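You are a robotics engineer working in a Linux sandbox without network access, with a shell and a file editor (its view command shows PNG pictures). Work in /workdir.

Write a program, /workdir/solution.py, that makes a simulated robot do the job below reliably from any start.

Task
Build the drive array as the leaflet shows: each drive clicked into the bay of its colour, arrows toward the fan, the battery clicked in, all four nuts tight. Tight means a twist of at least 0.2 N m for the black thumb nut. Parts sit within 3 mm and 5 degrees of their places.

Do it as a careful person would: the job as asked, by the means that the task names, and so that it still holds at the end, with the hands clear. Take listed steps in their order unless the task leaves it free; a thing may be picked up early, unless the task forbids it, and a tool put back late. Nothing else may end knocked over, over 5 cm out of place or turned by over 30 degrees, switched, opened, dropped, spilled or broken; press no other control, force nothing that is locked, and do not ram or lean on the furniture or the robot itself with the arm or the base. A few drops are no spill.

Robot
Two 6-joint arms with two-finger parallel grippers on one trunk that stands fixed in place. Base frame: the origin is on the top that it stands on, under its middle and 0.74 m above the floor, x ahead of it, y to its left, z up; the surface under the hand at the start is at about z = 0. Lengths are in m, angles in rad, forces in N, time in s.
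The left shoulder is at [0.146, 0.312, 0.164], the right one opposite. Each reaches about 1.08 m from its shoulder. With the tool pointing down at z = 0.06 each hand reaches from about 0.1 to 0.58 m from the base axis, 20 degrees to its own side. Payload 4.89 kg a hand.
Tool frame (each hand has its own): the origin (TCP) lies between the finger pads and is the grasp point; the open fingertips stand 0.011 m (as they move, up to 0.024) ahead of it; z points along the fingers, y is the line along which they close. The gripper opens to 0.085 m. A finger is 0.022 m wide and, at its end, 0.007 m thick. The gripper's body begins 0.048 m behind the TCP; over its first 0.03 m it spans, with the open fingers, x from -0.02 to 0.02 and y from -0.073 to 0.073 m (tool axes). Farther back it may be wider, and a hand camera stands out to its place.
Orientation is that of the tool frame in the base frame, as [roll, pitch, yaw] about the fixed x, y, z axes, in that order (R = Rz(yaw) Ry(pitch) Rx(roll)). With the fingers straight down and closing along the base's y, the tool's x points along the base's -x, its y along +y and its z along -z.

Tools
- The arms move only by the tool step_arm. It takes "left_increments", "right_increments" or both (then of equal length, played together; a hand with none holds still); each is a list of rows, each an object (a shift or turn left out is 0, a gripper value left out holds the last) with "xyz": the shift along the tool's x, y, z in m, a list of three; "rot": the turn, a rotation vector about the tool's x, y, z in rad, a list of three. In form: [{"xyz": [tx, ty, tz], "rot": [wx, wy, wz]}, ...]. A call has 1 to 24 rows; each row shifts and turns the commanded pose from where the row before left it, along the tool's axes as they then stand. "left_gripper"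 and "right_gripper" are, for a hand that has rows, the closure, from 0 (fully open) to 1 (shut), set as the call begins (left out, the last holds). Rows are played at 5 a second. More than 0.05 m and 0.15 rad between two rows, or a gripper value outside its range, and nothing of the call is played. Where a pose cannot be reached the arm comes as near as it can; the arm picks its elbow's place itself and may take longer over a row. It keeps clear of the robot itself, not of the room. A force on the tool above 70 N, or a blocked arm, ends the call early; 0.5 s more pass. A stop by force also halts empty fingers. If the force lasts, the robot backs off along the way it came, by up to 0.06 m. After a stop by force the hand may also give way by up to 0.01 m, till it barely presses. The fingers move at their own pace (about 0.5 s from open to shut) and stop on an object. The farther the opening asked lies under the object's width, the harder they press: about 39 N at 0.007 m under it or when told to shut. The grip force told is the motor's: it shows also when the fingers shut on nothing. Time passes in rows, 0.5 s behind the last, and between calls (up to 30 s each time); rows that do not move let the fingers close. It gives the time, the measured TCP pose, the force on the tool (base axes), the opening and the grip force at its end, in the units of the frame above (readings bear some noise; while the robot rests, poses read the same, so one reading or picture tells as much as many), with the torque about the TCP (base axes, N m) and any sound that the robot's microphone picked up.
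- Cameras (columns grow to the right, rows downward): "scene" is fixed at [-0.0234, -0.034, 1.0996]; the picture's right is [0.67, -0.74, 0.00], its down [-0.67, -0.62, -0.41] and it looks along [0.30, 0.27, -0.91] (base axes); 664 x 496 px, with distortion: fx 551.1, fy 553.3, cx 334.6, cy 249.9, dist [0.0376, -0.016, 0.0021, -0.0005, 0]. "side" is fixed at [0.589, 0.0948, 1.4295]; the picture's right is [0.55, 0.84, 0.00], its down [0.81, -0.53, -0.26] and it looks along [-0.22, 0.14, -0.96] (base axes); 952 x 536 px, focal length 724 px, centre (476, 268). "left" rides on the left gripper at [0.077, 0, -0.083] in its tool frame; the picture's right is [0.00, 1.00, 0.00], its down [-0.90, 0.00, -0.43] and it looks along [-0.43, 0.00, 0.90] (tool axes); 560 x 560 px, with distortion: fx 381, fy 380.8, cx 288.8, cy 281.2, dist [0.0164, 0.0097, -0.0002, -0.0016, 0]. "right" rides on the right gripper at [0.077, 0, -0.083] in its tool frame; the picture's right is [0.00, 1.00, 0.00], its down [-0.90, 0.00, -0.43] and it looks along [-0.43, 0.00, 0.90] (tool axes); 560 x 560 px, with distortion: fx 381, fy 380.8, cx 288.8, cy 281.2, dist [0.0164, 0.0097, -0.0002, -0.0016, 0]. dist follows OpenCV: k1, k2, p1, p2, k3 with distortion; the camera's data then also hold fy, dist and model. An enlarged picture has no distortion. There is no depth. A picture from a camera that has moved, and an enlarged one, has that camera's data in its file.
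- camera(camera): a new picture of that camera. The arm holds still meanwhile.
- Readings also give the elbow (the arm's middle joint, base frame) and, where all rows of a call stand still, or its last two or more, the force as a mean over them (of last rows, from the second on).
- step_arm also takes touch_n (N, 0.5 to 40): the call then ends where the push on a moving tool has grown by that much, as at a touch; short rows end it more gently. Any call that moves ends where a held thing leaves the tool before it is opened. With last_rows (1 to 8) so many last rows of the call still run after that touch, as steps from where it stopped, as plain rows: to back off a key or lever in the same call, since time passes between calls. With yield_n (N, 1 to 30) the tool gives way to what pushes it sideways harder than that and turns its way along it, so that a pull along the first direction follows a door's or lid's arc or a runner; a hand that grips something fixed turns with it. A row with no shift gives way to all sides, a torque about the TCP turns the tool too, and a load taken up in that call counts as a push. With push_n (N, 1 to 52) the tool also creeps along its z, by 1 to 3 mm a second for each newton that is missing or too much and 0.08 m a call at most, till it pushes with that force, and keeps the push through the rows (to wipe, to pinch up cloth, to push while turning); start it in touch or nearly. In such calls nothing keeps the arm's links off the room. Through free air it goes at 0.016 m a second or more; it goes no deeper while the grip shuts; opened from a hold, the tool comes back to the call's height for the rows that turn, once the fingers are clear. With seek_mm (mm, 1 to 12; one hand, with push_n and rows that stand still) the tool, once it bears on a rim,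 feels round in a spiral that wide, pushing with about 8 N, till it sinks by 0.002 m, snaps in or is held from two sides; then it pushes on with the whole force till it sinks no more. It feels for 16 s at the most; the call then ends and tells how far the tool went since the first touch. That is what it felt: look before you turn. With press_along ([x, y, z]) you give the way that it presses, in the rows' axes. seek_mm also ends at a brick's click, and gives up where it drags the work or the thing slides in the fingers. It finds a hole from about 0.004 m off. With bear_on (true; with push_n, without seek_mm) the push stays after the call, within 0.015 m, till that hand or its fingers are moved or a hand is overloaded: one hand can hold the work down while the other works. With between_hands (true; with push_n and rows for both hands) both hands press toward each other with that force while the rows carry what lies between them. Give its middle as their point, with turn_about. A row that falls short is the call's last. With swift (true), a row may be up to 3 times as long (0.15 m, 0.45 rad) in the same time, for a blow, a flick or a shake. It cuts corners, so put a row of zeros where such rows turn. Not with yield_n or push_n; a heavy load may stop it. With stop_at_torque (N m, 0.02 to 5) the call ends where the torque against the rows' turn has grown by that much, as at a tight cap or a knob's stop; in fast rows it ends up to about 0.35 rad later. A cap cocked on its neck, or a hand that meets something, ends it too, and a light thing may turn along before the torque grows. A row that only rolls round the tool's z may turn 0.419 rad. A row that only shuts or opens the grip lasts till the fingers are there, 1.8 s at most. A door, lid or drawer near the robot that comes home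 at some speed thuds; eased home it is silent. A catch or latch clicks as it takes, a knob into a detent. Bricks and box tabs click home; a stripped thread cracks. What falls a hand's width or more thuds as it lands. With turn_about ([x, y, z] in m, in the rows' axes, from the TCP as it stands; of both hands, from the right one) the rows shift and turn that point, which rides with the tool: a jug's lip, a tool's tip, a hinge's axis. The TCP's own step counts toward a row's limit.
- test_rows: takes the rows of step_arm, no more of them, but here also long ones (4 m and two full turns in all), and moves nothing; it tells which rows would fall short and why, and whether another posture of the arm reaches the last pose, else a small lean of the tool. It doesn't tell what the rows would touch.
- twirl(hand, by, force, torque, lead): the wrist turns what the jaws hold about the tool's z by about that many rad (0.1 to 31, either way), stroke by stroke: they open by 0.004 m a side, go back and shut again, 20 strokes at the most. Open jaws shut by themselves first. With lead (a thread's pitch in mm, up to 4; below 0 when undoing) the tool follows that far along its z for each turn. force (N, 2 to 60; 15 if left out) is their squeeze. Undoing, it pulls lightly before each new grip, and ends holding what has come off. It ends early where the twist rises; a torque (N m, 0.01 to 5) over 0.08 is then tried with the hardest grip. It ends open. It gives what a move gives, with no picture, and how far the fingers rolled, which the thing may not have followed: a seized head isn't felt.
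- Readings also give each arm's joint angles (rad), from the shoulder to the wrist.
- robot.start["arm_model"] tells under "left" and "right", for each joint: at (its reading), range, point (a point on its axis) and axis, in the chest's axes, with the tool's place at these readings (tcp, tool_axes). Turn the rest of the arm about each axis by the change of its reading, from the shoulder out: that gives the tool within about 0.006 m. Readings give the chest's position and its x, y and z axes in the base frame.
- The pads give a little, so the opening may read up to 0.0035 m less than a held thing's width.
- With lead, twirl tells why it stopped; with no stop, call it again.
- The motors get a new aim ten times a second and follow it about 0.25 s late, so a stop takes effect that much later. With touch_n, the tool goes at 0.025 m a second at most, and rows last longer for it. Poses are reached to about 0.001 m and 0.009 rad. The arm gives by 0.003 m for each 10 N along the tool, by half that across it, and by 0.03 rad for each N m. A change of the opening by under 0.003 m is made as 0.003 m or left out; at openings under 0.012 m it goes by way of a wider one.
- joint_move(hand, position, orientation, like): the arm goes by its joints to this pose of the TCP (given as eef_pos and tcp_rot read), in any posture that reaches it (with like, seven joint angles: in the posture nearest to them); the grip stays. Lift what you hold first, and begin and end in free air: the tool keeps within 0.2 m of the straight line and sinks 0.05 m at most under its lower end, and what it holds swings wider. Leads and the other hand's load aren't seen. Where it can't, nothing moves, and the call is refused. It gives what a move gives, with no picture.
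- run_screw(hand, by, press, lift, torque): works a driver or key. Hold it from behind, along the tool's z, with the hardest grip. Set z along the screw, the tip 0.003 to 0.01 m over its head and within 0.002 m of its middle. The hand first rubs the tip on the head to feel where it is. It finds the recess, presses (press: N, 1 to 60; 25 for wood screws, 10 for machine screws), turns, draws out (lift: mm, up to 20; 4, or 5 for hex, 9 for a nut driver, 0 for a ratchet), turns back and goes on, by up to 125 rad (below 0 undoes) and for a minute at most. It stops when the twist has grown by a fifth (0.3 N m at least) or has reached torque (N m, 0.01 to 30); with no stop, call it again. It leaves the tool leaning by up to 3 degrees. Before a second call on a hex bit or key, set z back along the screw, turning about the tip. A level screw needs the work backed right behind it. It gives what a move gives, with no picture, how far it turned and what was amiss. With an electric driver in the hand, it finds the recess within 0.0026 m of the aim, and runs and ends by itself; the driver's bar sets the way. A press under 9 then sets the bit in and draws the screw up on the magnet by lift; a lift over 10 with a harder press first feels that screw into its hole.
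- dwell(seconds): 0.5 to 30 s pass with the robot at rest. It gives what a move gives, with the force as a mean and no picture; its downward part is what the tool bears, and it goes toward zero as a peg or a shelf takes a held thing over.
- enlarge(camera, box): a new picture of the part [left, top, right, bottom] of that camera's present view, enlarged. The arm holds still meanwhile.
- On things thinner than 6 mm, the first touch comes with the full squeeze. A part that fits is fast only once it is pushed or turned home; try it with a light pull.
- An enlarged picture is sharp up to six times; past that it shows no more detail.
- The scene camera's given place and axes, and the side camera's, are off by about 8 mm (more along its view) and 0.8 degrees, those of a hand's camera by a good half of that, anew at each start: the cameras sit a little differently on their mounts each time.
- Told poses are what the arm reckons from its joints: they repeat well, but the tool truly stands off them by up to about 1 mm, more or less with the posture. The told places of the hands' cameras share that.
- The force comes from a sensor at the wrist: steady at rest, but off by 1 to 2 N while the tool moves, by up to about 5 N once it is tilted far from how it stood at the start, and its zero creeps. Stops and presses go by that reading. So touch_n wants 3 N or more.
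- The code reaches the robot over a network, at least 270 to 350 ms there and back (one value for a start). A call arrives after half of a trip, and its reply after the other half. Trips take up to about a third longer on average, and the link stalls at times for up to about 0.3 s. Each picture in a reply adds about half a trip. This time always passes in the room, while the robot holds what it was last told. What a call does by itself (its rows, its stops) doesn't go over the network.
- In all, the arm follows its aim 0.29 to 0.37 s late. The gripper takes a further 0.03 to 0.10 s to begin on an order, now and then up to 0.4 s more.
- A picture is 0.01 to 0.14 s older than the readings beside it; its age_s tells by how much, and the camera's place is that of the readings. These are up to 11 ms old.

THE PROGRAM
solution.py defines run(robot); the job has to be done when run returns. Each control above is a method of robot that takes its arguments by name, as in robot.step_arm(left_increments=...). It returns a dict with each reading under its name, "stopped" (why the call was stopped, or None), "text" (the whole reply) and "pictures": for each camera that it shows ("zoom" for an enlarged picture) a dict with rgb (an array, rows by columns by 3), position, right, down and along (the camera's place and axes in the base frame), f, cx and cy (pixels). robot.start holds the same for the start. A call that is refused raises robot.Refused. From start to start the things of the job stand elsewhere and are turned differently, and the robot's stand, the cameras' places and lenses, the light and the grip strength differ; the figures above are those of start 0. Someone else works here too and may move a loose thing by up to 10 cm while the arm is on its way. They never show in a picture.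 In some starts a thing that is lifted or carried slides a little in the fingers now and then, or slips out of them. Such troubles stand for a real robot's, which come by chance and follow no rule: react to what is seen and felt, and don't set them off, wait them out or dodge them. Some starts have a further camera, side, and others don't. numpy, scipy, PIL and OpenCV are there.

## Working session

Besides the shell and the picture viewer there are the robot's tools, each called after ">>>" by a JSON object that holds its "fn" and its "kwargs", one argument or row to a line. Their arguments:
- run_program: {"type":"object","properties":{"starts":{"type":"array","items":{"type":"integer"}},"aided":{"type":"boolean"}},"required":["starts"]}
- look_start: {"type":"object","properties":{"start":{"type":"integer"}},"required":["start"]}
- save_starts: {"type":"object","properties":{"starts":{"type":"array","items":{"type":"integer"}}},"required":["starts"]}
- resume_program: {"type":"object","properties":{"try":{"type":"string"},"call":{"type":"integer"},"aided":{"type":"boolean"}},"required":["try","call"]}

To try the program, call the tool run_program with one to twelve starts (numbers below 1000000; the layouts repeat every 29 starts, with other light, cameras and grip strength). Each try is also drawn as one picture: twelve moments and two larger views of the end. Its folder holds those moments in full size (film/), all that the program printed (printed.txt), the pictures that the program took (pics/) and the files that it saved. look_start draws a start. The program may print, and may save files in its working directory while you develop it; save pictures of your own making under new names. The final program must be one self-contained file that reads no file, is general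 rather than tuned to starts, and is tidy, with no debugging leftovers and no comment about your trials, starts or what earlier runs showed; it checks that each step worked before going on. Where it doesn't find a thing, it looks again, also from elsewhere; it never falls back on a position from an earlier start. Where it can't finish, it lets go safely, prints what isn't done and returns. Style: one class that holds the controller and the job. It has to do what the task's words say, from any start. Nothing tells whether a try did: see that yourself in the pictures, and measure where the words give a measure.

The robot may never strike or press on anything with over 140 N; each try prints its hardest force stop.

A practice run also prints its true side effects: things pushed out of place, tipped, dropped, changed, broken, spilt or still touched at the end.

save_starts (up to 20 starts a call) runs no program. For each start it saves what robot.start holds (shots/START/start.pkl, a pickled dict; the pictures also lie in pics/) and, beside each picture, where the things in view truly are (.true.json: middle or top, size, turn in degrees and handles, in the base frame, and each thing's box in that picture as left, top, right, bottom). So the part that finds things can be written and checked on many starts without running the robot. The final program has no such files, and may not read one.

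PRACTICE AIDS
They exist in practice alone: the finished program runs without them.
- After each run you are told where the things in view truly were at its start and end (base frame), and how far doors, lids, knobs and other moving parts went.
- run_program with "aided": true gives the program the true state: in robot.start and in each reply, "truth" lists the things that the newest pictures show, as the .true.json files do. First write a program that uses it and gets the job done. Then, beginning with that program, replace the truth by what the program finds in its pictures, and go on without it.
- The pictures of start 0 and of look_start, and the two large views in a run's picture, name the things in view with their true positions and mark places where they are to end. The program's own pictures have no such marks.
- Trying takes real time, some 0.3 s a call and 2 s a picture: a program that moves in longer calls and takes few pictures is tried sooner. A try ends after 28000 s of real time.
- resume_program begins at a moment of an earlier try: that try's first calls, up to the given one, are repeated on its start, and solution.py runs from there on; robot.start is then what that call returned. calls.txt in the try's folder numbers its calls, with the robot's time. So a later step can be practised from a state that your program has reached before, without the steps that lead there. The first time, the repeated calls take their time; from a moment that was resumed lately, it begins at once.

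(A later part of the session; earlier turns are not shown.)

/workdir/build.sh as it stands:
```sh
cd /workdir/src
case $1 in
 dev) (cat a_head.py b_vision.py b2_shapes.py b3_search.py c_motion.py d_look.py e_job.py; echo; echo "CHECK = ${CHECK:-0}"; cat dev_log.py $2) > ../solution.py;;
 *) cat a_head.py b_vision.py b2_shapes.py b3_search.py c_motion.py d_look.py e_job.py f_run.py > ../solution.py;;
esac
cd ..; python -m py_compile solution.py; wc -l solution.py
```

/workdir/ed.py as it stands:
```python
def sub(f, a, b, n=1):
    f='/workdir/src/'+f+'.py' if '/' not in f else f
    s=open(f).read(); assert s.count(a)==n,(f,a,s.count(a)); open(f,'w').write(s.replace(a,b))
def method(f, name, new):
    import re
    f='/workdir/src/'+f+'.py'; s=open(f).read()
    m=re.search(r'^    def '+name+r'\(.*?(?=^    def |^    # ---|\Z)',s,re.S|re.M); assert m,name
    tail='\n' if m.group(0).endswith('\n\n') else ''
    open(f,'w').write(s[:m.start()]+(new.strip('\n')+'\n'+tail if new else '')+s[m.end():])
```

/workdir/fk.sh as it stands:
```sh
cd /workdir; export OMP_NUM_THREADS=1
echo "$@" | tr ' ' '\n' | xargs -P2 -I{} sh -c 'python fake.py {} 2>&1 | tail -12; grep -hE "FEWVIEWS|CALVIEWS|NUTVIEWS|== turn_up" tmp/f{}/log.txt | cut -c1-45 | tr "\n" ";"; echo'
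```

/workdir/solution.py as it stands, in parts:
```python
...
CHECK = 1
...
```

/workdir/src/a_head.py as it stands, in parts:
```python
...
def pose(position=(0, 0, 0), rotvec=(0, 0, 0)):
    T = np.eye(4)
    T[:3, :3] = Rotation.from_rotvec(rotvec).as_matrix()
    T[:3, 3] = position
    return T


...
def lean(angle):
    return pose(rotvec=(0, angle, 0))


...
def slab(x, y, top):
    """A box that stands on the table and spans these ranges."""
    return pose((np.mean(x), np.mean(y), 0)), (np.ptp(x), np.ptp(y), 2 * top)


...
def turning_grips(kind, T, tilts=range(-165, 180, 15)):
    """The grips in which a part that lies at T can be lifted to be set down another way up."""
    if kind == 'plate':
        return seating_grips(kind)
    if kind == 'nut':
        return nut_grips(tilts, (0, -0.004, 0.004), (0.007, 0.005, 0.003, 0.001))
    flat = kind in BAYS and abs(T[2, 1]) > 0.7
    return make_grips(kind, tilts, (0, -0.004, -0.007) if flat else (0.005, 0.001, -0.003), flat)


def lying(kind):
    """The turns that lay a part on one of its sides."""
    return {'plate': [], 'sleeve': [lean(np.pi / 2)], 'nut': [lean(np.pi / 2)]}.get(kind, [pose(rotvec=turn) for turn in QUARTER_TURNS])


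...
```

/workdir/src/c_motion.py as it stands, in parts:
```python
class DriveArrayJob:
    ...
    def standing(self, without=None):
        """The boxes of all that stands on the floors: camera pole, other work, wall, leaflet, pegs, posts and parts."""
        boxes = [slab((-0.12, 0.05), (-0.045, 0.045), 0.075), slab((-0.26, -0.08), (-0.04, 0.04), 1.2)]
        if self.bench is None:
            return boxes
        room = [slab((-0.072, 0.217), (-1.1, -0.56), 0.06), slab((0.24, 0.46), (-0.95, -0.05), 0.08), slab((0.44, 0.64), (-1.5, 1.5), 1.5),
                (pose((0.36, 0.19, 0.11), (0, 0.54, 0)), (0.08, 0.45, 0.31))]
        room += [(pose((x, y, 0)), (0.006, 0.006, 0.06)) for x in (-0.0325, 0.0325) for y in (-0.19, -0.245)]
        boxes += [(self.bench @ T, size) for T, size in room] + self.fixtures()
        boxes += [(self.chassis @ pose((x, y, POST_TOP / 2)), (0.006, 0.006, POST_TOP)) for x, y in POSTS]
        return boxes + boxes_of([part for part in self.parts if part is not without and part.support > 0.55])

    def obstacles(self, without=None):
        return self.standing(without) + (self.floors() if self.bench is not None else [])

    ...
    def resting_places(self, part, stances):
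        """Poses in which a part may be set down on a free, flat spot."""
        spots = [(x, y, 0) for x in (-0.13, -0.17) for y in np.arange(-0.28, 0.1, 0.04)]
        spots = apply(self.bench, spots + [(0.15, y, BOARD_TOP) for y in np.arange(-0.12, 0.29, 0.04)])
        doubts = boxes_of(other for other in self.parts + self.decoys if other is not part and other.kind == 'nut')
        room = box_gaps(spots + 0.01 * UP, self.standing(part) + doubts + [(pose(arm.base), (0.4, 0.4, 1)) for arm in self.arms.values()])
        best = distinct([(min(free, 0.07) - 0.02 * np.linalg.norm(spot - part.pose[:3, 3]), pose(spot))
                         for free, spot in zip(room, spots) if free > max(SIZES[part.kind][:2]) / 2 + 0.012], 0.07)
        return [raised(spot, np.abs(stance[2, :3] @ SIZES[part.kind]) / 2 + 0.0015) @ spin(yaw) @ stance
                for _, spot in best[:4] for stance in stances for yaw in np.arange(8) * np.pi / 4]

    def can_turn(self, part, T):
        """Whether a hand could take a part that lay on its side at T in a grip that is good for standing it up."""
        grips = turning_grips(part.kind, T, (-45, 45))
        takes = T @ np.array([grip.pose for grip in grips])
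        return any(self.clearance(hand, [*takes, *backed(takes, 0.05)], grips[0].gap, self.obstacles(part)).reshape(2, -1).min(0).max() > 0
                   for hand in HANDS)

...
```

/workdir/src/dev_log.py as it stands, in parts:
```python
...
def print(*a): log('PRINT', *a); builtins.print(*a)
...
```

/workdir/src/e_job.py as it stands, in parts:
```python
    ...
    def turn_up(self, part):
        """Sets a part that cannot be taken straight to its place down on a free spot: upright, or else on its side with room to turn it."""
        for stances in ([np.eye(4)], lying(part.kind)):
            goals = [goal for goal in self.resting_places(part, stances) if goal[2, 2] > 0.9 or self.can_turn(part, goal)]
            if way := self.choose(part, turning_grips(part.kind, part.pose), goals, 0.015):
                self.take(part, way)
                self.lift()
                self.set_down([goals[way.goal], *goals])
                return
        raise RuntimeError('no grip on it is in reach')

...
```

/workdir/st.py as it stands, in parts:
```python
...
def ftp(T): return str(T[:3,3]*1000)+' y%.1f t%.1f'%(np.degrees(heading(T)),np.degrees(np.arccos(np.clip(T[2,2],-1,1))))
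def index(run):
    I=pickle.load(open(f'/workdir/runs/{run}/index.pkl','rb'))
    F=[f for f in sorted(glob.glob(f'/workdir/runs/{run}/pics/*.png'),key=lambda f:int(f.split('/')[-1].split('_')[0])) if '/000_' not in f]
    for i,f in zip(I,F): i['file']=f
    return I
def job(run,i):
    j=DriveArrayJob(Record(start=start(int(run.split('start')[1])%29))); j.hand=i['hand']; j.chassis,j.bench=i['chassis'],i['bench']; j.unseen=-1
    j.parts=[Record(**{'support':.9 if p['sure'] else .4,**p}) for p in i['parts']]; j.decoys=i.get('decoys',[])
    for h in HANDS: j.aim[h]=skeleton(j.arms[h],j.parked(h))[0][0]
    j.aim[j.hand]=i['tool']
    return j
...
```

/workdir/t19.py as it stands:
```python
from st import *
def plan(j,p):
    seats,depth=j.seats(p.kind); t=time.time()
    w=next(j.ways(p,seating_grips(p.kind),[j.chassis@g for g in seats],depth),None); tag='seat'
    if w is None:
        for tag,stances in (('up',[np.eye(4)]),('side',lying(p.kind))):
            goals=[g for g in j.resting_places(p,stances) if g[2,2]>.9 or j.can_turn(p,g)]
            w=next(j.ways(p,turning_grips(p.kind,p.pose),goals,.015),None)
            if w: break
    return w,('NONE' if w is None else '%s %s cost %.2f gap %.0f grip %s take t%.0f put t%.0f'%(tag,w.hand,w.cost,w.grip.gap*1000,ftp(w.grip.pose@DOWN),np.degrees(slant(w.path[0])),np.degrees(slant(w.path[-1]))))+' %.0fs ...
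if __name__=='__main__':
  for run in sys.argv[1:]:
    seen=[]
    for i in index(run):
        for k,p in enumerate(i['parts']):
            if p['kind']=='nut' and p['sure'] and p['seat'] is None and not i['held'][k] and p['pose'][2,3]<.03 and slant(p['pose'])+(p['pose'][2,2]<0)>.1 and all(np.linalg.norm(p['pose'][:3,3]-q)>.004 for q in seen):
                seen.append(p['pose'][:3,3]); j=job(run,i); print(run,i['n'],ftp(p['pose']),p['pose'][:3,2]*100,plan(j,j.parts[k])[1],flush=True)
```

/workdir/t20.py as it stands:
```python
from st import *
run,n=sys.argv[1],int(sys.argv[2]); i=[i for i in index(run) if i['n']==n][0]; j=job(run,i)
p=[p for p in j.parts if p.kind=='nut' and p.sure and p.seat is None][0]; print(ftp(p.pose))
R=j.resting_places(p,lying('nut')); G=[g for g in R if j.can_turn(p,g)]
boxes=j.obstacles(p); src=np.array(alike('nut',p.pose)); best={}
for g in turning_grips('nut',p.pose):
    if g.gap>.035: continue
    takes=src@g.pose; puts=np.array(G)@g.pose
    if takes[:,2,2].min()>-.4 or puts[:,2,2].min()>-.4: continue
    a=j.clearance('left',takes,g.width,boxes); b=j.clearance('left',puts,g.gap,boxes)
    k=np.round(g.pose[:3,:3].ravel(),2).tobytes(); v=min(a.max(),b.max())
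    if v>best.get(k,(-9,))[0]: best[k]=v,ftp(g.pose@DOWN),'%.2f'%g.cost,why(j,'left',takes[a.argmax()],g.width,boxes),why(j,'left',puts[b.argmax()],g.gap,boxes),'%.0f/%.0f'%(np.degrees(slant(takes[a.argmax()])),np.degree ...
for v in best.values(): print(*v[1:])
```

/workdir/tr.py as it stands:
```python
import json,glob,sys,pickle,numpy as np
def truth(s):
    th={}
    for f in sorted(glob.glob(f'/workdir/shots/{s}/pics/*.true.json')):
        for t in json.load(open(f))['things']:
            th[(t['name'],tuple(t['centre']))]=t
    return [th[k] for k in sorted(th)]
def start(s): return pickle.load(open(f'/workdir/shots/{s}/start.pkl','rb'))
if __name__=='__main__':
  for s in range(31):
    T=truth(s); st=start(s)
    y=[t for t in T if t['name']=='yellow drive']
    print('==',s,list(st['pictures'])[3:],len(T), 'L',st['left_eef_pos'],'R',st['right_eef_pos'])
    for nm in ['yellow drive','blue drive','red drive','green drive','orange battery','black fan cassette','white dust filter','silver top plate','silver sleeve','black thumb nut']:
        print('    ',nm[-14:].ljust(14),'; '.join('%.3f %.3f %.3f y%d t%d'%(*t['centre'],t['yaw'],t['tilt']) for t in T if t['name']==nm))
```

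```bash
cd /workdir && python - <<'EOF'
from ed import *
A,C,D,E='a_head','c_motion','d_look','e_job'
sub(A,"(0, -0.004, 0.004), (0.007, 0.005, 0.003, 0.001))","(0, -0.003, 0.003, -0.006, 0.006), (0.007, 0.005, 0.0035, 0.002, 0.0005))")
sub(C,"slab((0.24, 0.46), (-0.95, -0.05), 0.08)","slab((0.25, 0.46), (-0.95, -0.05), 0.05)")
sub(C,"SIZES[part.kind]) / 2 + 0.0015) @","SIZES[part.kind]) / 2 + 0.002) @")
sub(C,"grips = turning_grips(part.kind, T, (-45, 45))","grips = turning_grips(part.kind, T, (-45, 45) if T[2, 2] > -0.5 else (-150, 150))")
sub(C,"that lay on its side at T in a grip that is good for standing it up.","that lay at T in a grip that is good for a quarter turn toward upright.")
sub(E,"for stances in ([np.eye(4)], lying(part.kind)):","for stances in ([np.eye(4)], lying(part.kind), [lean(np.pi)]):")
sub(E,"upright, or else on its side with room to turn it.","upright, or else with room to turn it.")
sub('/workdir/t19.py',"('side',lying(p.kind))):","('side',lying(p.kind)),('down',[lean(np.pi)])):")
EOF
cat >> t19.py <<'EOF'
  i=[i for i in index('010_start0') if i['n']==605][0]; j=job('010_start0',i); p=[p for p in j.parts if p.kind=='nut' and p.sure and p.seat is None][0]
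  for xyz in ((.428,.24,.017),(.148,.08,.008)):
    p.pose=pose(xyz)@lean(np.pi); print(plan(j,p)[1])
EOF
python t19.py 010_start0 010_start9; python - <<'EOF'
import sys; sys.path.insert(0,'/workdir')
from tr import *
print([(t['name'],t.get('centre') or t.get('top'),t['size']) for t in truth(0) if 'cloth' in t['name'] or 'rag' in t['name']], set(t['name'] for t in truth(0)))
EOF
```

```text
010_start0 461 [ 458.5 -123.9   14.4] y-122.1 t128.1 [  0.9 -78.7 -61.7] down left cost 1.38 gap 38 grip [  7.7  -0.  -17.3] y-0.0 t150.0 take t22 put t30 21s
010_start0 605 [360.  115.4  16.9] y133.3 t179.7 [  -0.3    0.4 -100. ] down left cost 1.42 gap 38 grip [  5.7   0.  -19.3] y180.0 t165.0 take t15 put t15 16s
010_start0 634 [ 465.5 -121.7   13.1] y-114.3 t148.3 [  0.2 -52.6 -85.1] down left cost 1.31 gap 38 grip [  5.7  -0.  -19.3] y-0.0 t165.0 take t17 put t15 18s
010_start0 660 [424.8 240.1  20.9] y1.3 t89.9 [   1.1 -100.     0.2] up left cost 1.52 gap 38 grip [12.1 -0.  17. ] y180.0 t30.0 take t60 put t30 6s
010_start0 946 [ 359.6 -109.7    8.9] y57.5 t19.1 [  0.1 -32.7  94.5] seat left cost 1.09 gap 38 grip [ 0. -0. 24.] y180.0 t0.0 take t19 put t0 0s
010_start9 634 [ 374.9 -264.6   13.4] y2.5 t90.1 [  5.2 -99.9  -0.2] up right cost 1.86 gap 38 grip [15.5 -0.  16.8] y180.0 t30.0 take t60 put t30 3s
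side left cost 2.00 gap 38 grip [-11.3   0.  -17.8] y180.0 t135.0 take t45 put t45 6s
side left cost 2.01 gap 38 grip [-11.3   0.  -17.8] y180.0 t135.0 take t45 put t45 7s
[] {'red drive', 'blue drive', 'white dust filter', 'black thumb nut', 'black fan cassette', 'silver sleeve', 'yellow drive', 'orange battery', 'green drive', 'silver top plate'}
```

```bash
cd /workdir && python t20.py 010_start0 461 | grep -v lim; python - <<'EOF'
import sys; sys.path.insert(0,'/workdir')
from st import *
i=[i for i in index('010_start0') if i['n']==461][0]; j=job('010_start0',i)
B=j.obstacles([p for p in j.parts if p.kind=='nut' and p.sure and p.seat is None][0])
for k in (-31,-30,-29,-28,-27,-26): print(k,ftp(B[k][0]),B[k][1])
EOF
```

```text
[ 458.5 -123.9   14.4] y-122.1 t128.1
[-17.    0.  -15.4] y180.0 t150.0 1.16 gb38/-31:-4.1 gb0/-2:-27.1 29/60
[-12.4   0.  -18.9] y180.0 t135.0 1.24 gb38/-31:-4.2 gb0/-2:1.5 23/45
[-18.9   0.  -12.4] y180.0 t120.0 1.18 gb38/-31:-6.2 gb12/-3:7.7 26/30
[-19.7   0.   -9.5] y180.0 t105.0 1.01 gb38/-31:-12.1 gb12/-2:8.8 35/15
[-20.5   0.   -4. ] y180.0 t90.0 0.70 gb38/-31:-22.8 gb4/-3:11.3 47/0
[-17.   0.  -4.] y180.0 t90.0 0.53 gb0/-31:-26.2 gb4/-3:7.8 47/0
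[-19.7   0.   -9.5] y-0.0 t105.0 1.01 gb20/-31:-12.1 gb10/-2:8.8 35/15
[-16.1   0.  -14.2] y-0.0 t120.0 1.01 gb20/-31:-7.0 gb10/-3:4.9 26/30
[-12.4   0.  -18.9] y-0.0 t135.0 1.24 gb20/-31:-4.2 gb10/-3:2.7 23/45
[ -6.6   0.  -21.4] y-0.0 t150.0 1.16 gb20/-31:-3.5 gb10/-3:-0.0 29/60
-31 [ 632.7 -260.5    0. ] y-0.1 t0.0 (np.float64(0.21000000000000002), np.float64(0.8999999999999999), 0.1)
-30 [818.6 239.2   0. ] y-0.1 t0.0 (np.float64(0.2), np.float64(3.0), 3.0)
-29 [639.  429.5 110. ] y-0.1 t30.9 (0.08, 0.45, 0.31)
-28 [245.8  50.2   0. ] y-0.1 t0.0 (0.006, 0.006, 0.06)
-27 [245.7  -4.8   0. ] y-0.1 t0.0 (0.006, 0.006, 0.06)
-26 [310.8  50.1   0. ] y-0.1 t0.0 (0.006, 0.006, 0.06)
```

```bash
cd /workdir && python - <<'EOF'
from ed import *
sub('c_motion',"slab((0.25, 0.46), (-0.95, -0.05), 0.05)","slab((0.25, 0.46), (-0.95, -0.05), 0.03)")
EOF
python t19.py 010_start0 | head -3; CHECK=1 bash build.sh dev && bash fk.sh 0 15 | cut -c1-300
```

```text
010_start0 461 [ 458.5 -123.9   14.4] y-122.1 t128.1 [  0.9 -78.7 -61.7] side left cost 1.68 gap 38 grip [-16.1   0.  -14.2] y180.0 t120.0 take t26 put t30 6s
010_start0 605 [360.  115.4  16.9] y133.3 t179.7 [  -0.3    0.4 -100. ] down left cost 1.42 gap 38 grip [  5.7   0.  -19.3] y180.0 t165.0 take t15 put t15 16s
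010_start0 634 [ 465.5 -121.7   13.1] y-114.3 t148.3 [  0.2 -52.6 -85.1] side left cost 1.89 gap 33 grip [-16.1   0.  -14.2] y180.0 t120.0 take t35 put t30 6s
1601 solution.py
15 The drive array is built.
15 clock 1031 calls 278 pics 102 cpu 52
CALVIEWS 7;CALVIEWS 7;NUTVIEWS 3;NUTVIEWS 3;===== turn_up nut [130.0 -92.0 15.0] y-139.6 ;NUTVIEWS 3;===== turn_up nut [377.5 140.0 24.5] y-83.2 t;NUTVIEWS 3;NUTVIEWS 3;NUTVIEWS 3;
0 The drive array is built.
0 clock 914 calls 277 pics 103 cpu 59
CALVIEWS 7;CALVIEWS 7;NUTVIEWS 3;NUTVIEWS 3;NUTVIEWS 3;===== turn_up nut [359.0 -110.0 10.0] y-0.9 t;NUTVIEWS 3;NUTVIEWS 3;===== turn_up nut [458.0 -124.0 15.0] y24.4 t;NUTVIEWS 3;===== turn_up nut [427.5 160.0 24.5] y-143.4 ;NUTVIEWS 3;
Traceback (most recent call last):
  File "/workdir/t19.py", line 17, in <module>
    seen.append(p['pose'][:3,3]); j=job(run,i); print(run,i['n'],ftp(p['pose']),p['pose'][:3,2]*100,plan(j,j.parts[k])[1],flush=True)
                                                ~~~~~^^^^^^^^^^^^^^^^^^^^^^^^^^^^^^^^^^^^^^^^^^^^^^^^^^^^^^^^^^^^^^^^^^^^^^^^^^^^^^^^
BrokenPipeError: [Errno 32] Broken pipe
Exception ignored on flushing sys.stdout:
BrokenPipeError: [Errno 32] Broken pipe
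```

>>> {"fn": "run_program", "kwargs": {
  "starts": [29,30,31,32,33,34,35,38,42,44,49,51]
}}

```text
start 29: the program ran to its end; ended at 1913 s after 696 calls; force stops 0; side effects: none; picture: runs/013_start29/film.png
truly, at the start (base frame, m): black fan cassette middle [0.425, 0.045, 0.058], turned -90.0 degrees; white dust filter middle [0.425, -0.015, 0.062], turned -90.0 degrees; silver top plate middle [0.428, 0.24, 0.029], turned -90.0 degrees; silver sleeve middle [0.245, 0.05, 0.052], turned -90.0 degrees; silver sleeve middle [0.245, -0.005, 0.052], turned -90.0 degrees; silver sleeve middle [0.31, 0.05, 0.052], turned -90.0 degrees; silver sleeve middle [0.31, -0.005, 0.052], turned -90.0 degrees; red drive middle [0.29, 0.5, 0.061], turned -90.0 degrees; yellow drive middle [0.29, 0.42, 0.061], turned -90.0 degrees; green drive middle [0.29, 0.54, 0.061], turned -90.0 degrees; blue drive middle [0.29, 0.46, 0.061], turned -90.0 degrees; orange battery middle [0.388, 0.476, 0.045], turned -105.0 degrees; black thumb nut middle [0.074, 0.229, 0.008], turned 36.0 degrees; black thumb nut middle [0.359, -0.11, 0.01], turned -76.0 degrees; black thumb nut middle [0.137, -0.002, 0.008], turned 38.0 degrees; black thumb nut middle [0.458, -0.124, 0.015], turned -165.0 degrees
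truly, at the end (base frame, m): black fan cassette middle [0.275, 0.177, 0.068], turned -90.0 degrees; white dust filter middle [0.275, 0.141, 0.072], turned -90.0 degrees; silver top plate middle [0.275, 0.241, 0.151], turned -90.0 degrees; silver sleeve middle [0.325, 0.118, 0.088], turned -69.0 degrees; silver sleeve middle [0.327, 0.362, 0.088], turned -22.0 degrees; silver sleeve middle [0.225, 0.119, 0.088], turned -115.0 degrees; silver sleeve middle [0.227, 0.363, 0.088], turned -4.0 degrees; red drive middle [0.277, 0.314, 0.071], turned -91.0 degrees; yellow drive middle [0.276, 0.281, 0.071], turned -91.0 degrees; green drive middle [0.276, 0.248, 0.071], turned -90.0 degrees; blue drive middle [0.276, 0.215, 0.071], turned -91.0 degrees; orange battery middle [0.277, 0.35, 0.055], turned -91.0 degrees; black thumb nut middle [0.325, 0.118, 0.143], turned -21.0 degrees; black thumb nut middle [0.327, 0.362, 0.143], turned -53.0 degrees; black thumb nut middle [0.225, 0.119, 0.143], turned 37.0 degrees; black thumb nut middle [0.227, 0.363, 0.143], turned -5.0 degrees
nut: it slipped out of the fingers
The drive array is built.

start 30: the program ran to its end; ended at 1652 s after 549 calls; force stops 0; side effects: none; picture: runs/013_start30/film.png
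truly, at the start (base frame, m): black fan cassette middle [0.375, -0.105, 0.058], turned -90.0 degrees; white dust filter middle [0.375, -0.165, 0.062], turned -90.0 degrees; silver top plate middle [0.378, 0.09, 0.029], turned -90.0 degrees; silver sleeve middle [0.195, -0.1, 0.052], turned -90.0 degrees; silver sleeve middle [0.195, -0.155, 0.052], turned -90.0 degrees; silver sleeve middle [0.26, -0.1, 0.052], turned -90.0 degrees; silver sleeve middle [0.26, -0.155, 0.052], turned -90.0 degrees; red drive middle [0.24, 0.35, 0.061], turned -90.0 degrees; yellow drive middle [0.24, 0.27, 0.061], turned -90.0 degrees; green drive middle [0.24, 0.39, 0.061], turned -90.0 degrees; blue drive middle [0.24, 0.31, 0.061], turned -90.0 degrees; orange battery middle [0.349, 0.346, 0.045], turned 162.0 degrees; black thumb nut middle [0.098, -0.119, 0.008], turned -149.0 degrees; black thumb nut middle [0.423, -0.229, 0.017], turned 137.0 degrees; black thumb nut middle [0.241, -0.228, 0.017], turned -116.0 degrees; black thumb nut middle [0.303, -0.238, 0.017], turned -73.0 degrees
truly, at the end (base frame, m): black fan cassette middle [0.227, 0.027, 0.068], turned -90.0 degrees; white dust filter middle [0.227, -0.008, 0.072], turned -90.0 degrees; silver top plate middle [0.226, 0.091, 0.151], turned -90.0 degrees; silver sleeve middle [0.277, 0.212, 0.088], turned -68.0 degrees; silver sleeve middle [0.176, 0.213, 0.088], turned -45.0 degrees; silver sleeve middle [0.276, -0.031, 0.088], turned -70.0 degrees; silver sleeve middle [0.176, -0.031, 0.088], turned -68.0 degrees; red drive middle [0.226, 0.165, 0.071], turned -90.0 degrees; yellow drive middle [0.226, 0.132, 0.071], turned -90.0 degrees; green drive middle [0.226, 0.099, 0.071], turned -90.0 degrees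; blue drive middle [0.226, 0.066, 0.071], turned -90.0 degrees; orange battery middle [0.226, 0.201, 0.055], turned 90.0 degrees; black thumb nut middle [0.276, 0.212, 0.143], turned 172.0 degrees; black thumb nut middle [0.176, 0.213, 0.143], turned 172.0 degrees; black thumb nut middle [0.276, -0.032, 0.143], turned -146.0 degrees; black thumb nut middle [0.176, -0.031, 0.143], turned -58.0 degrees
The drive array is built.

start 31: the program ran to its end; ended at 1674 s after 580 calls; force stops 0; side effects: none; picture: runs/013_start31/film.png
truly, at the start (base frame, m): black fan cassette middle [0.375, -0.105, 0.058], turned -90.0 degrees; white dust filter middle [0.375, -0.165, 0.062], turned -90.0 degrees; silver top plate middle [0.378, 0.09, 0.029], turned -90.0 degrees; silver sleeve middle [0.195, -0.1, 0.052], turned -90.0 degrees; silver sleeve middle [0.195, -0.155, 0.052], turned -90.0 degrees; silver sleeve middle [0.26, -0.1, 0.052], turned -90.0 degrees; silver sleeve middle [0.26, -0.155, 0.052], turned -90.0 degrees; red drive middle [0.24, 0.35, 0.061], turned -90.0 degrees; yellow drive middle [0.24, 0.27, 0.061], turned -90.0 degrees; green drive middle [0.24, 0.39, 0.061], turned -90.0 degrees; blue drive middle [0.24, 0.31, 0.061], turned -90.0 degrees; orange battery middle [0.323, 0.326, 0.045], turned 71.0 degrees; black thumb nut middle [0.298, -0.111, 0.017], turned -88.0 degrees; black thumb nut middle [0.025, -0.171, 0.008], turned 66.0 degrees; black thumb nut middle [0.253, -0.235, 0.017], turned 26.0 degrees; black thumb nut middle [0.382, -0.27, 0.01], turned 173.0 degrees
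truly, at the end (base frame, m): black fan cassette middle [0.227, 0.026, 0.068], turned -90.0 degrees; white dust filter middle [0.227, -0.009, 0.072], turned -90.0 degrees; silver top plate middle [0.227, 0.089, 0.151], turned -90.0 degrees; silver sleeve middle [0.277, 0.211, 0.088], turned -66.0 degrees; silver sleeve middle [0.178, 0.212, 0.088], turned -47.0 degrees; silver sleeve middle [0.277, -0.033, 0.088], turned -78.0 degrees; silver sleeve middle [0.177, -0.033, 0.088], turned -68.0 degrees; red drive middle [0.227, 0.163, 0.071], turned -90.0 degrees; yellow drive middle [0.227, 0.13, 0.071], turned -90.0 degrees; green drive middle [0.227, 0.097, 0.071], turned -90.0 degrees; blue drive middle [0.227, 0.064, 0.071], turned -90.0 degrees; orange battery middle [0.227, 0.199, 0.055], turned 90.0 degrees; black thumb nut middle [0.177, 0.212, 0.143], turned -55.0 degrees; black thumb nut middle [0.277, 0.211, 0.143], turned 21.0 degrees; black thumb nut middle [0.277, -0.033, 0.143], turned 34.0 degrees; black thumb nut middle [0.177, -0.032, 0.143], turned 180.0 degrees
The drive array is built.

start 32: the program ran to its end; ended at 1606 s after 565 calls; force stops 0; side effects: none; picture: runs/013_start32/film.png
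truly, at the start (base frame, m): black fan cassette middle [0.425, -0.105, 0.058], turned -90.0 degrees; white dust filter middle [0.425, -0.165, 0.062], turned -90.0 degrees; silver top plate middle [0.427, 0.073, 0.029], turned 91.0 degrees; silver sleeve middle [0.245, -0.1, 0.052], turned -90.0 degrees; silver sleeve middle [0.245, -0.155, 0.052], turned -90.0 degrees; silver sleeve middle [0.31, -0.1, 0.052], turned -90.0 degrees; silver sleeve middle [0.31, -0.155, 0.052], turned -90.0 degrees; red drive middle [0.29, 0.35, 0.061], turned -90.0 degrees; yellow drive middle [0.29, 0.27, 0.061], turned -90.0 degrees; green drive middle [0.29, 0.39, 0.061], turned -90.0 degrees; blue drive middle [0.29, 0.31, 0.061], turned -90.0 degrees; orange battery middle [0.407, 0.378, 0.045], turned 80.0 degrees; black thumb nut middle [0.38, -0.201, 0.017], turned -92.0 degrees; black thumb nut middle [0.317, -0.259, 0.01], turned 26.0 degrees; black thumb nut middle [0.149, -0.26, 0.008], turned 0.0 degrees; black thumb nut middle [0.16, -0.064, 0.008], turned 140.0 degrees
truly, at the end (base frame, m): black fan cassette middle [0.276, 0.026, 0.068], turned -90.0 degrees; white dust filter middle [0.276, -0.009, 0.072], turned -90.0 degrees; silver top plate middle [0.277, 0.089, 0.151], turned 90.0 degrees; silver sleeve middle [0.325, -0.032, 0.088], turned -66.0 degrees; silver sleeve middle [0.327, 0.211, 0.088], turned -51.0 degrees; silver sleeve middle [0.225, -0.031, 0.088], turned -112.0 degrees; silver sleeve middle [0.228, 0.213, 0.088], turned -41.0 degrees; red drive middle [0.277, 0.164, 0.071], turned -90.0 degrees; yellow drive middle [0.277, 0.131, 0.071], turned -90.0 degrees; green drive middle [0.277, 0.098, 0.071], turned -90.0 degrees; blue drive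 middle [0.276, 0.065, 0.071], turned -90.0 degrees; orange battery middle [0.277, 0.2, 0.055], turned 90.0 degrees; black thumb nut middle [0.226, -0.032, 0.143], turned -94.0 degrees; black thumb nut middle [0.326, -0.032, 0.143], turned 31.0 degrees; black thumb nut middle [0.327, 0.212, 0.143], turned -13.0 degrees; black thumb nut middle [0.227, 0.212, 0.143], turned 120.0 degrees
The drive array is built.

start 33: the program ran to its end; ended at 1708 s after 602 calls; force stops 0; side effects: none; picture: runs/013_start33/film.png
truly, at the start (base frame, m): black fan cassette middle [0.392, -0.304, 0.031], turned 163.0 degrees; white dust filter middle [0.375, -0.165, 0.062], turned -90.0 degrees; silver top plate middle [0.378, 0.09, 0.029], turned -90.0 degrees; silver sleeve middle [0.195, -0.1, 0.052], turned -90.0 degrees; silver sleeve middle [0.195, -0.155, 0.052], turned -90.0 degrees; silver sleeve middle [0.26, -0.1, 0.052], turned -90.0 degrees; silver sleeve middle [0.26, -0.155, 0.052], turned -90.0 degrees; red drive middle [0.24, 0.35, 0.061], turned -90.0 degrees; yellow drive middle [0.24, 0.27, 0.061], turned -90.0 degrees; green drive middle [0.24, 0.39, 0.061], turned -90.0 degrees; blue drive middle [0.24, 0.31, 0.061], turned -90.0 degrees; orange battery middle [0.334, 0.269, 0.045], turned -39.0 degrees; black thumb nut middle [0.019, -0.165, 0.008], turned 151.0 degrees; black thumb nut middle [0.296, -0.206, 0.017], turned -80.0 degrees; black thumb nut middle [0.107, -0.166, 0.008], turned -79.0 degrees; black thumb nut middle [0.113, -0.04, 0.008], turned 57.0 degrees
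truly, at the end (base frame, m): black fan cassette middle [0.227, 0.025, 0.068], turned -90.0 degrees; white dust filter middle [0.227, -0.009, 0.072], turned -90.0 degrees; silver top plate middle [0.227, 0.09, 0.151], turned -90.0 degrees; silver sleeve middle [0.176, -0.033, 0.088], turned -88.0 degrees; silver sleeve middle [0.178, 0.211, 0.088], turned -46.0 degrees; silver sleeve middle [0.277, -0.033, 0.088], turned -69.0 degrees; silver sleeve middle [0.278, 0.211, 0.088], turned -51.0 degrees; red drive middle [0.227, 0.163, 0.071], turned -90.0 degrees; yellow drive middle [0.227, 0.13, 0.071], turned -90.0 degrees; green drive middle [0.227, 0.097, 0.071], turned -90.0 degrees; blue drive middle [0.227, 0.064, 0.071], turned -90.0 degrees; orange battery middle [0.227, 0.199, 0.055], turned -91.0 degrees; black thumb nut middle [0.177, -0.033, 0.143], turned 82.0 degrees; black thumb nut middle [0.277, -0.033, 0.143], turned -100.0 degrees; black thumb nut middle [0.177, 0.211, 0.143], turned -90.0 degrees; black thumb nut middle [0.277, 0.211, 0.143], turned 26.0 degrees
The drive array is built.

start 34: the program ran to its end; ended at 1676 s after 585 calls; force stops 0; side effects: none; picture: runs/013_start34/film.png
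truly, at the start (base frame, m): black fan cassette middle [0.425, 0.045, 0.058], turned -90.0 degrees; white dust filter middle [0.425, -0.015, 0.062], turned -90.0 degrees; silver top plate middle [0.428, 0.24, 0.029], turned -90.0 degrees; silver sleeve middle [0.245, 0.05, 0.052], turned -90.0 degrees; silver sleeve middle [0.245, -0.005, 0.052], turned -90.0 degrees; silver sleeve middle [0.31, 0.05, 0.052], turned -90.0 degrees; silver sleeve middle [0.31, -0.005, 0.052], turned -90.0 degrees; red drive middle [0.29, 0.5, 0.061], turned -90.0 degrees; yellow drive middle [0.29, 0.42, 0.061], turned -90.0 degrees; green drive middle [0.29, 0.54, 0.061], turned -90.0 degrees; blue drive middle [0.29, 0.46, 0.061], turned -90.0 degrees; orange battery middle [0.462, 0.539, 0.045], turned 45.0 degrees; black thumb nut middle [0.119, 0.105, 0.008], turned 45.0 degrees; black thumb nut middle [0.252, -0.091, 0.017], turned 138.0 degrees; black thumb nut middle [0.337, -0.117, 0.01], turned -94.0 degrees; black thumb nut middle [0.15, -0.097, 0.008], turned -120.0 degrees
truly, at the end (base frame, m): black fan cassette middle [0.276, 0.176, 0.068], turned -90.0 degrees; white dust filter middle [0.277, 0.14, 0.072], turned -90.0 degrees; silver top plate middle [0.277, 0.24, 0.151], turned -90.0 degrees; silver sleeve middle [0.227, 0.118, 0.088], turned -84.0 degrees; silver sleeve middle [0.326, 0.361, 0.088], turned -21.0 degrees; silver sleeve middle [0.226, 0.361, 0.088], turned -70.0 degrees; silver sleeve middle [0.327, 0.117, 0.088], turned -91.0 degrees; red drive middle [0.277, 0.313, 0.071], turned -90.0 degrees; yellow drive middle [0.277, 0.28, 0.071], turned -90.0 degrees; green drive middle [0.277, 0.247, 0.071], turned -90.0 degrees; blue drive middle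 [0.277, 0.214, 0.071], turned -90.0 degrees; orange battery middle [0.277, 0.349, 0.055], turned 90.0 degrees; black thumb nut middle [0.227, 0.361, 0.143], turned 8.0 degrees; black thumb nut middle [0.327, 0.117, 0.143], turned 123.0 degrees; black thumb nut middle [0.327, 0.361, 0.143], turned -113.0 degrees; black thumb nut middle [0.227, 0.117, 0.143], turned -153.0 degrees
The drive array is built.

start 35: the program ran to its end; ended at 1870 s after 684 calls; force stops 0; side effects: none; picture: runs/013_start35/film.png
truly, at the start (base frame, m): black fan cassette middle [0.252, -0.219, 0.058], turned -6.0 degrees; white dust filter middle [0.375, -0.165, 0.062], turned -90.0 degrees; silver top plate middle [0.378, 0.09, 0.029], turned -90.0 degrees; silver sleeve middle [0.195, -0.1, 0.052], turned -90.0 degrees; silver sleeve middle [0.195, -0.155, 0.052], turned -90.0 degrees; silver sleeve middle [0.26, -0.1, 0.052], turned -90.0 degrees; silver sleeve middle [0.26, -0.155, 0.052], turned -90.0 degrees; red drive middle [0.24, 0.35, 0.061], turned -90.0 degrees; yellow drive middle [0.24, 0.27, 0.061], turned -90.0 degrees; green drive middle [0.24, 0.39, 0.061], turned -90.0 degrees; blue drive middle [0.24, 0.31, 0.061], turned -90.0 degrees; orange battery middle [0.386, 0.358, 0.045], turned -2.0 degrees; black thumb nut middle [0.147, -0.13, 0.012], turned 57.0 degrees; black thumb nut middle [0.087, -0.16, 0.008], turned -18.0 degrees; black thumb nut middle [0.069, -0.109, 0.008], turned -101.0 degrees; black thumb nut middle [0.397, -0.235, 0.017], turned -95.0 degrees
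truly, at the end (base frame, m): black fan cassette middle [0.227, 0.025, 0.068], turned 90.0 degrees; white dust filter middle [0.226, -0.01, 0.072], turned -91.0 degrees; silver top plate middle [0.226, 0.09, 0.151], turned -90.0 degrees; silver sleeve middle [0.176, -0.033, 0.088], turned -86.0 degrees; silver sleeve middle [0.178, 0.211, 0.088], turned -48.0 degrees; silver sleeve middle [0.276, -0.034, 0.088], turned 147.0 degrees; silver sleeve middle [0.277, 0.211, 0.088], turned -48.0 degrees; red drive middle [0.227, 0.163, 0.071], turned -90.0 degrees; yellow drive middle [0.227, 0.13, 0.071], turned -90.0 degrees; green drive middle [0.226, 0.097, 0.071], turned -90.0 degrees; blue drive middle [0.226, 0.064, 0.071], turned -90.0 degrees; orange battery middle [0.227, 0.199, 0.055], turned -90.0 degrees; black thumb nut middle [0.177, 0.211, 0.143], turned 13.0 degrees; black thumb nut middle [0.276, -0.033, 0.143], turned -64.0 degrees; black thumb nut middle [0.277, 0.211, 0.143], turned -146.0 degrees; black thumb nut middle [0.176, -0.033, 0.143], turned -94.0 degrees
sleeve: it slipped out of the fingers
plate: the fingers met something on their way down
The drive array is built.

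start 38: the program ran to its end; ended at 1792 s after 662 calls; force stops 0; side effects: none; picture: runs/013_start38/film.png
truly, at the start (base frame, m): black fan cassette middle [0.303, -0.1, 0.058], turned -7.0 degrees; white dust filter middle [0.375, -0.165, 0.062], turned -90.0 degrees; silver top plate middle [0.378, 0.09, 0.029], turned -90.0 degrees; silver sleeve middle [0.195, -0.1, 0.052], turned -90.0 degrees; silver sleeve middle [0.195, -0.155, 0.052], turned -90.0 degrees; silver sleeve middle [0.26, -0.1, 0.052], turned -90.0 degrees; silver sleeve middle [0.26, -0.155, 0.052], turned -90.0 degrees; red drive middle [0.24, 0.35, 0.061], turned -90.0 degrees; yellow drive middle [0.24, 0.27, 0.061], turned -90.0 degrees; green drive middle [0.24, 0.39, 0.061], turned -90.0 degrees; blue drive middle [0.24, 0.31, 0.061], turned -90.0 degrees; orange battery middle [0.396, 0.29, 0.045], turned 161.0 degrees; black thumb nut middle [0.098, -0.223, 0.008], turned -139.0 degrees; black thumb nut middle [0.274, -0.235, 0.017], turned 148.0 degrees; black thumb nut middle [0.374, -0.265, 0.013], turned -177.0 degrees; black thumb nut middle [0.197, -0.242, 0.017], turned 10.0 degrees
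truly, at the end (base frame, m): black fan cassette middle [0.227, 0.026, 0.068], turned -90.0 degrees; white dust filter middle [0.227, -0.009, 0.072], turned -90.0 degrees; silver top plate middle [0.227, 0.089, 0.151], turned -90.0 degrees; silver sleeve middle [0.277, 0.212, 0.088], turned -67.0 degrees; silver sleeve middle [0.177, -0.032, 0.088], turned -69.0 degrees; silver sleeve middle [0.176, 0.212, 0.088], turned -41.0 degrees; silver sleeve middle [0.277, -0.032, 0.088], turned -69.0 degrees; red drive middle [0.227, 0.164, 0.071], turned -90.0 degrees; yellow drive middle [0.227, 0.131, 0.071], turned -90.0 degrees; green drive middle [0.227, 0.098, 0.071], turned -90.0 degrees; blue drive middle [0.227, 0.065, 0.071], turned -90.0 degrees; orange battery middle [0.227, 0.2, 0.055], turned 90.0 degrees; black thumb nut middle [0.177, -0.032, 0.143], turned 176.0 degrees; black thumb nut middle [0.277, -0.032, 0.143], turned 154.0 degrees; black thumb nut middle [0.277, 0.212, 0.143], turned 5.0 degrees; black thumb nut middle [0.177, 0.212, 0.143], turned 11.0 degrees
The drive array is built.

start 42: the program ran to its end; ended at 1780 s after 599 calls; force stops 0; side effects: none; picture: runs/013_start42/film.png
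truly, at the start (base frame, m): black fan cassette middle [0.375, -0.105, 0.058], turned -90.0 degrees; white dust filter middle [0.375, -0.165, 0.062], turned -90.0 degrees; silver top plate middle [0.378, 0.09, 0.029], turned -90.0 degrees; silver sleeve middle [0.195, -0.1, 0.052], turned -90.0 degrees; silver sleeve middle [0.195, -0.155, 0.052], turned -90.0 degrees; silver sleeve middle [0.26, -0.1, 0.052], turned -90.0 degrees; silver sleeve middle [0.26, -0.155, 0.052], turned -90.0 degrees; red drive middle [0.24, 0.35, 0.061], turned -90.0 degrees; yellow drive middle [0.24, 0.27, 0.061], turned -90.0 degrees; green drive middle [0.24, 0.39, 0.061], turned -90.0 degrees; blue drive middle [0.24, 0.31, 0.061], turned -90.0 degrees; orange battery middle [0.324, 0.367, 0.045], turned 175.0 degrees; black thumb nut middle [0.145, -0.214, 0.01], turned 114.0 degrees; black thumb nut middle [0.037, -0.205, 0.008], turned -90.0 degrees; black thumb nut middle [0.286, -0.249, 0.017], turned 38.0 degrees; black thumb nut middle [0.353, -0.268, 0.01], turned 87.0 degrees
truly, at the end (base frame, m): black fan cassette middle [0.226, 0.025, 0.068], turned -90.0 degrees; white dust filter middle [0.227, -0.01, 0.072], turned -90.0 degrees; silver top plate middle [0.226, 0.088, 0.151], turned -90.0 degrees; silver sleeve middle [0.176, -0.033, 0.088], turned -94.0 degrees; silver sleeve middle [0.276, -0.034, 0.088], turned -68.0 degrees; silver sleeve middle [0.276, 0.21, 0.088], turned -56.0 degrees; red drive middle [0.226, 0.163, 0.071], turned -90.0 degrees; yellow drive middle [0.226, 0.13, 0.071], turned -90.0 degrees; green drive middle [0.226, 0.097, 0.071], turned -90.0 degrees; blue drive middle [0.226, 0.064, 0.071], turned -90.0 degrees; orange battery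 middle [0.226, 0.199, 0.055], turned 90.0 degrees; black thumb nut middle [0.176, -0.033, 0.143], turned 70.0 degrees; black thumb nut middle [0.176, 0.211, 0.143], turned -150.0 degrees; black thumb nut middle [0.276, 0.211, 0.143], turned 61.0 degrees; black thumb nut middle [0.276, -0.033, 0.143], turned 82.0 degrees; drive chassis middle [0.226, 0.089, 0.078], turned -90.0 degrees
The drive array is built.

start 44: the program ran to its end; ended at 1925 s after 692 calls; force stops 0; side effects: none; picture: runs/013_start44/film.png
truly, at the start (base frame, m): black fan cassette middle [0.375, -0.055, 0.058], turned -90.0 degrees; white dust filter middle [0.375, -0.115, 0.062], turned -90.0 degrees; silver top plate middle [0.378, 0.14, 0.029], turned -90.0 degrees; silver sleeve middle [0.195, -0.05, 0.052], turned -90.0 degrees; silver sleeve middle [0.195, -0.105, 0.052], turned -90.0 degrees; silver sleeve middle [0.26, -0.05, 0.052], turned -90.0 degrees; silver sleeve middle [0.26, -0.105, 0.052], turned -90.0 degrees; red drive middle [0.24, 0.4, 0.061], turned -90.0 degrees; yellow drive middle [0.24, 0.32, 0.061], turned -90.0 degrees; green drive middle [0.24, 0.44, 0.061], turned -90.0 degrees; blue drive middle [0.24, 0.36, 0.061], turned -90.0 degrees; orange battery middle [0.36, 0.332, 0.045], turned -93.0 degrees; black thumb nut middle [0.327, -0.175, 0.017], turned -167.0 degrees; black thumb nut middle [0.394, -0.182, 0.017], turned -34.0 degrees; black thumb nut middle [0.104, -0.094, 0.008], turned -98.0 degrees; black thumb nut middle [0.13, -0.092, 0.015], turned -73.0 degrees
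truly, at the end (base frame, m): black fan cassette middle [0.228, 0.075, 0.068], turned -90.0 degrees; white dust filter middle [0.228, 0.041, 0.072], turned -90.0 degrees; silver top plate middle [0.229, 0.139, 0.151], turned -90.0 degrees; silver sleeve middle [0.177, 0.017, 0.088], turned -95.0 degrees; silver sleeve middle [0.179, 0.261, 0.088], turned -66.0 degrees; silver sleeve middle [0.278, 0.017, 0.088], turned -69.0 degrees; silver sleeve middle [0.278, 0.261, 0.088], turned -49.0 degrees; red drive middle [0.228, 0.213, 0.071], turned -90.0 degrees; green drive middle [0.228, 0.147, 0.071], turned -90.0 degrees; blue drive middle [0.228, 0.114, 0.071], turned -90.0 degrees; orange battery middle [0.229, 0.249, 0.055], turned 90.0 degrees; black thumb nut middle [0.277, 0.017, 0.143], turned 173.0 degrees; black thumb nut middle [0.279, 0.261, 0.143], turned -41.0 degrees; black thumb nut middle [0.177, 0.018, 0.143], turned -135.0 degrees; black thumb nut middle [0.179, 0.262, 0.143], turned 90.0 degrees; drive chassis middle [0.228, 0.139, 0.078], turned -90.0 degrees
The drive array is built.

start 49: the program ran to its end; ended at 2115 s after 835 calls; force stops 0; side effects: none; picture: runs/013_start49/film.png
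truly, at the start (base frame, m): black fan cassette middle [0.425, 0.045, 0.058], turned -90.0 degrees; white dust filter middle [0.425, -0.015, 0.062], turned -90.0 degrees; silver top plate middle [0.428, 0.24, 0.029], turned -90.0 degrees; silver sleeve middle [0.245, 0.05, 0.052], turned -90.0 degrees; silver sleeve middle [0.245, -0.005, 0.052], turned -90.0 degrees; silver sleeve middle [0.31, 0.05, 0.052], turned -90.0 degrees; silver sleeve middle [0.31, -0.005, 0.052], turned -90.0 degrees; red drive middle [0.29, 0.5, 0.061], turned -90.0 degrees; yellow drive middle [0.29, 0.42, 0.061], turned -90.0 degrees; green drive middle [0.29, 0.54, 0.061], turned -90.0 degrees; blue drive middle [0.29, 0.46, 0.061], turned -90.0 degrees; orange battery middle [0.377, 0.496, 0.045], turned -159.0 degrees; black thumb nut middle [0.04, 0.088, 0.008], turned -125.0 degrees; black thumb nut middle [0.224, -0.068, 0.017], turned 38.0 degrees; black thumb nut middle [0.311, -0.118, 0.008], turned -109.0 degrees; black thumb nut middle [0.234, -0.152, 0.012], turned 83.0 degrees
truly, at the end (base frame, m): black fan cassette middle [0.275, 0.176, 0.068], turned -90.0 degrees; white dust filter middle [0.276, 0.141, 0.072], turned -90.0 degrees; silver top plate middle [0.275, 0.239, 0.151], turned -90.0 degrees; silver sleeve middle [0.226, 0.118, 0.088], turned -81.0 degrees; silver sleeve middle [0.325, 0.361, 0.088], turned -23.0 degrees; silver sleeve middle [0.225, 0.361, 0.088], turned -68.0 degrees; silver sleeve middle [0.327, 0.118, 0.088], turned -69.0 degrees; red drive middle [0.276, 0.314, 0.071], turned -90.0 degrees; yellow drive middle [0.276, 0.281, 0.071], turned -90.0 degrees; green drive middle [0.276, 0.248, 0.071], turned -90.0 degrees; blue drive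 middle [0.276, 0.215, 0.071], turned -90.0 degrees; orange battery middle [0.276, 0.35, 0.055], turned -90.0 degrees; black thumb nut middle [0.226, 0.117, 0.143], turned -179.0 degrees; black thumb nut middle [0.325, 0.362, 0.143], turned 37.0 degrees; black thumb nut middle [0.326, 0.118, 0.143], turned -148.0 degrees; black thumb nut middle [0.225, 0.361, 0.143], turned 85.0 degrees
plate: it does not sit in its place
plate: it does not sit in its place
plate: it does not sit in its place
plate: it does not sit in its place
plate: it does not sit in its place
nut: the fingers met something on their way down
The drive array is built.

start 51: the program ran to its end; ended at 1622 s after 571 calls; force stops 0; side effects: none; picture: runs/013_start51/film.png
truly, at the start (base frame, m): black fan cassette middle [0.341, -0.13, 0.058], turned 148.0 degrees; white dust filter middle [0.425, -0.065, 0.062], turned -90.0 degrees; silver top plate middle [0.428, 0.19, 0.029], turned -90.0 degrees; silver sleeve middle [0.245, 0.0, 0.052], turned -90.0 degrees; silver sleeve middle [0.245, -0.055, 0.052], turned -90.0 degrees; silver sleeve middle [0.31, 0.0, 0.052], turned -90.0 degrees; silver sleeve middle [0.31, -0.055, 0.052], turned -90.0 degrees; red drive middle [0.29, 0.45, 0.061], turned -90.0 degrees; yellow drive middle [0.29, 0.37, 0.061], turned -90.0 degrees; green drive middle [0.29, 0.49, 0.061], turned -90.0 degrees; blue drive middle [0.29, 0.41, 0.061], turned -90.0 degrees; orange battery middle [0.428, 0.483, 0.045], turned -126.0 degrees; black thumb nut middle [0.23, -0.17, 0.013], turned 54.0 degrees; black thumb nut middle [0.155, 0.028, 0.008], turned 171.0 degrees; black thumb nut middle [0.137, -0.08, 0.008], turned 1.0 degrees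; black thumb nut middle [0.464, -0.126, 0.017], turned -114.0 degrees
truly, at the end (base frame, m): black fan cassette middle [0.276, 0.127, 0.068], turned 90.0 degrees; white dust filter middle [0.276, 0.092, 0.072], turned -90.0 degrees; silver top plate middle [0.275, 0.19, 0.151], turned -90.0 degrees; silver sleeve middle [0.325, 0.068, 0.088], turned -83.0 degrees; silver sleeve middle [0.326, 0.312, 0.088], turned -24.0 degrees; silver sleeve middle [0.225, 0.069, 0.088], turned -100.0 degrees; silver sleeve middle [0.226, 0.313, 0.088], turned -23.0 degrees; red drive middle [0.276, 0.265, 0.071], turned -90.0 degrees; yellow drive middle [0.276, 0.232, 0.071], turned -90.0 degrees; green drive middle [0.276, 0.199, 0.071], turned -90.0 degrees; blue drive middle [0.276, 0.166, 0.071], turned -90.0 degrees; orange battery middle [0.276, 0.3, 0.055], turned -90.0 degrees; black thumb nut middle [0.226, 0.313, 0.143], turned 119.0 degrees; black thumb nut middle [0.326, 0.068, 0.143], turned 166.0 degrees; black thumb nut middle [0.326, 0.312, 0.143], turned 37.0 degrees; black thumb nut middle [0.226, 0.069, 0.143], turned -141.0 degrees
The drive array is built.
```

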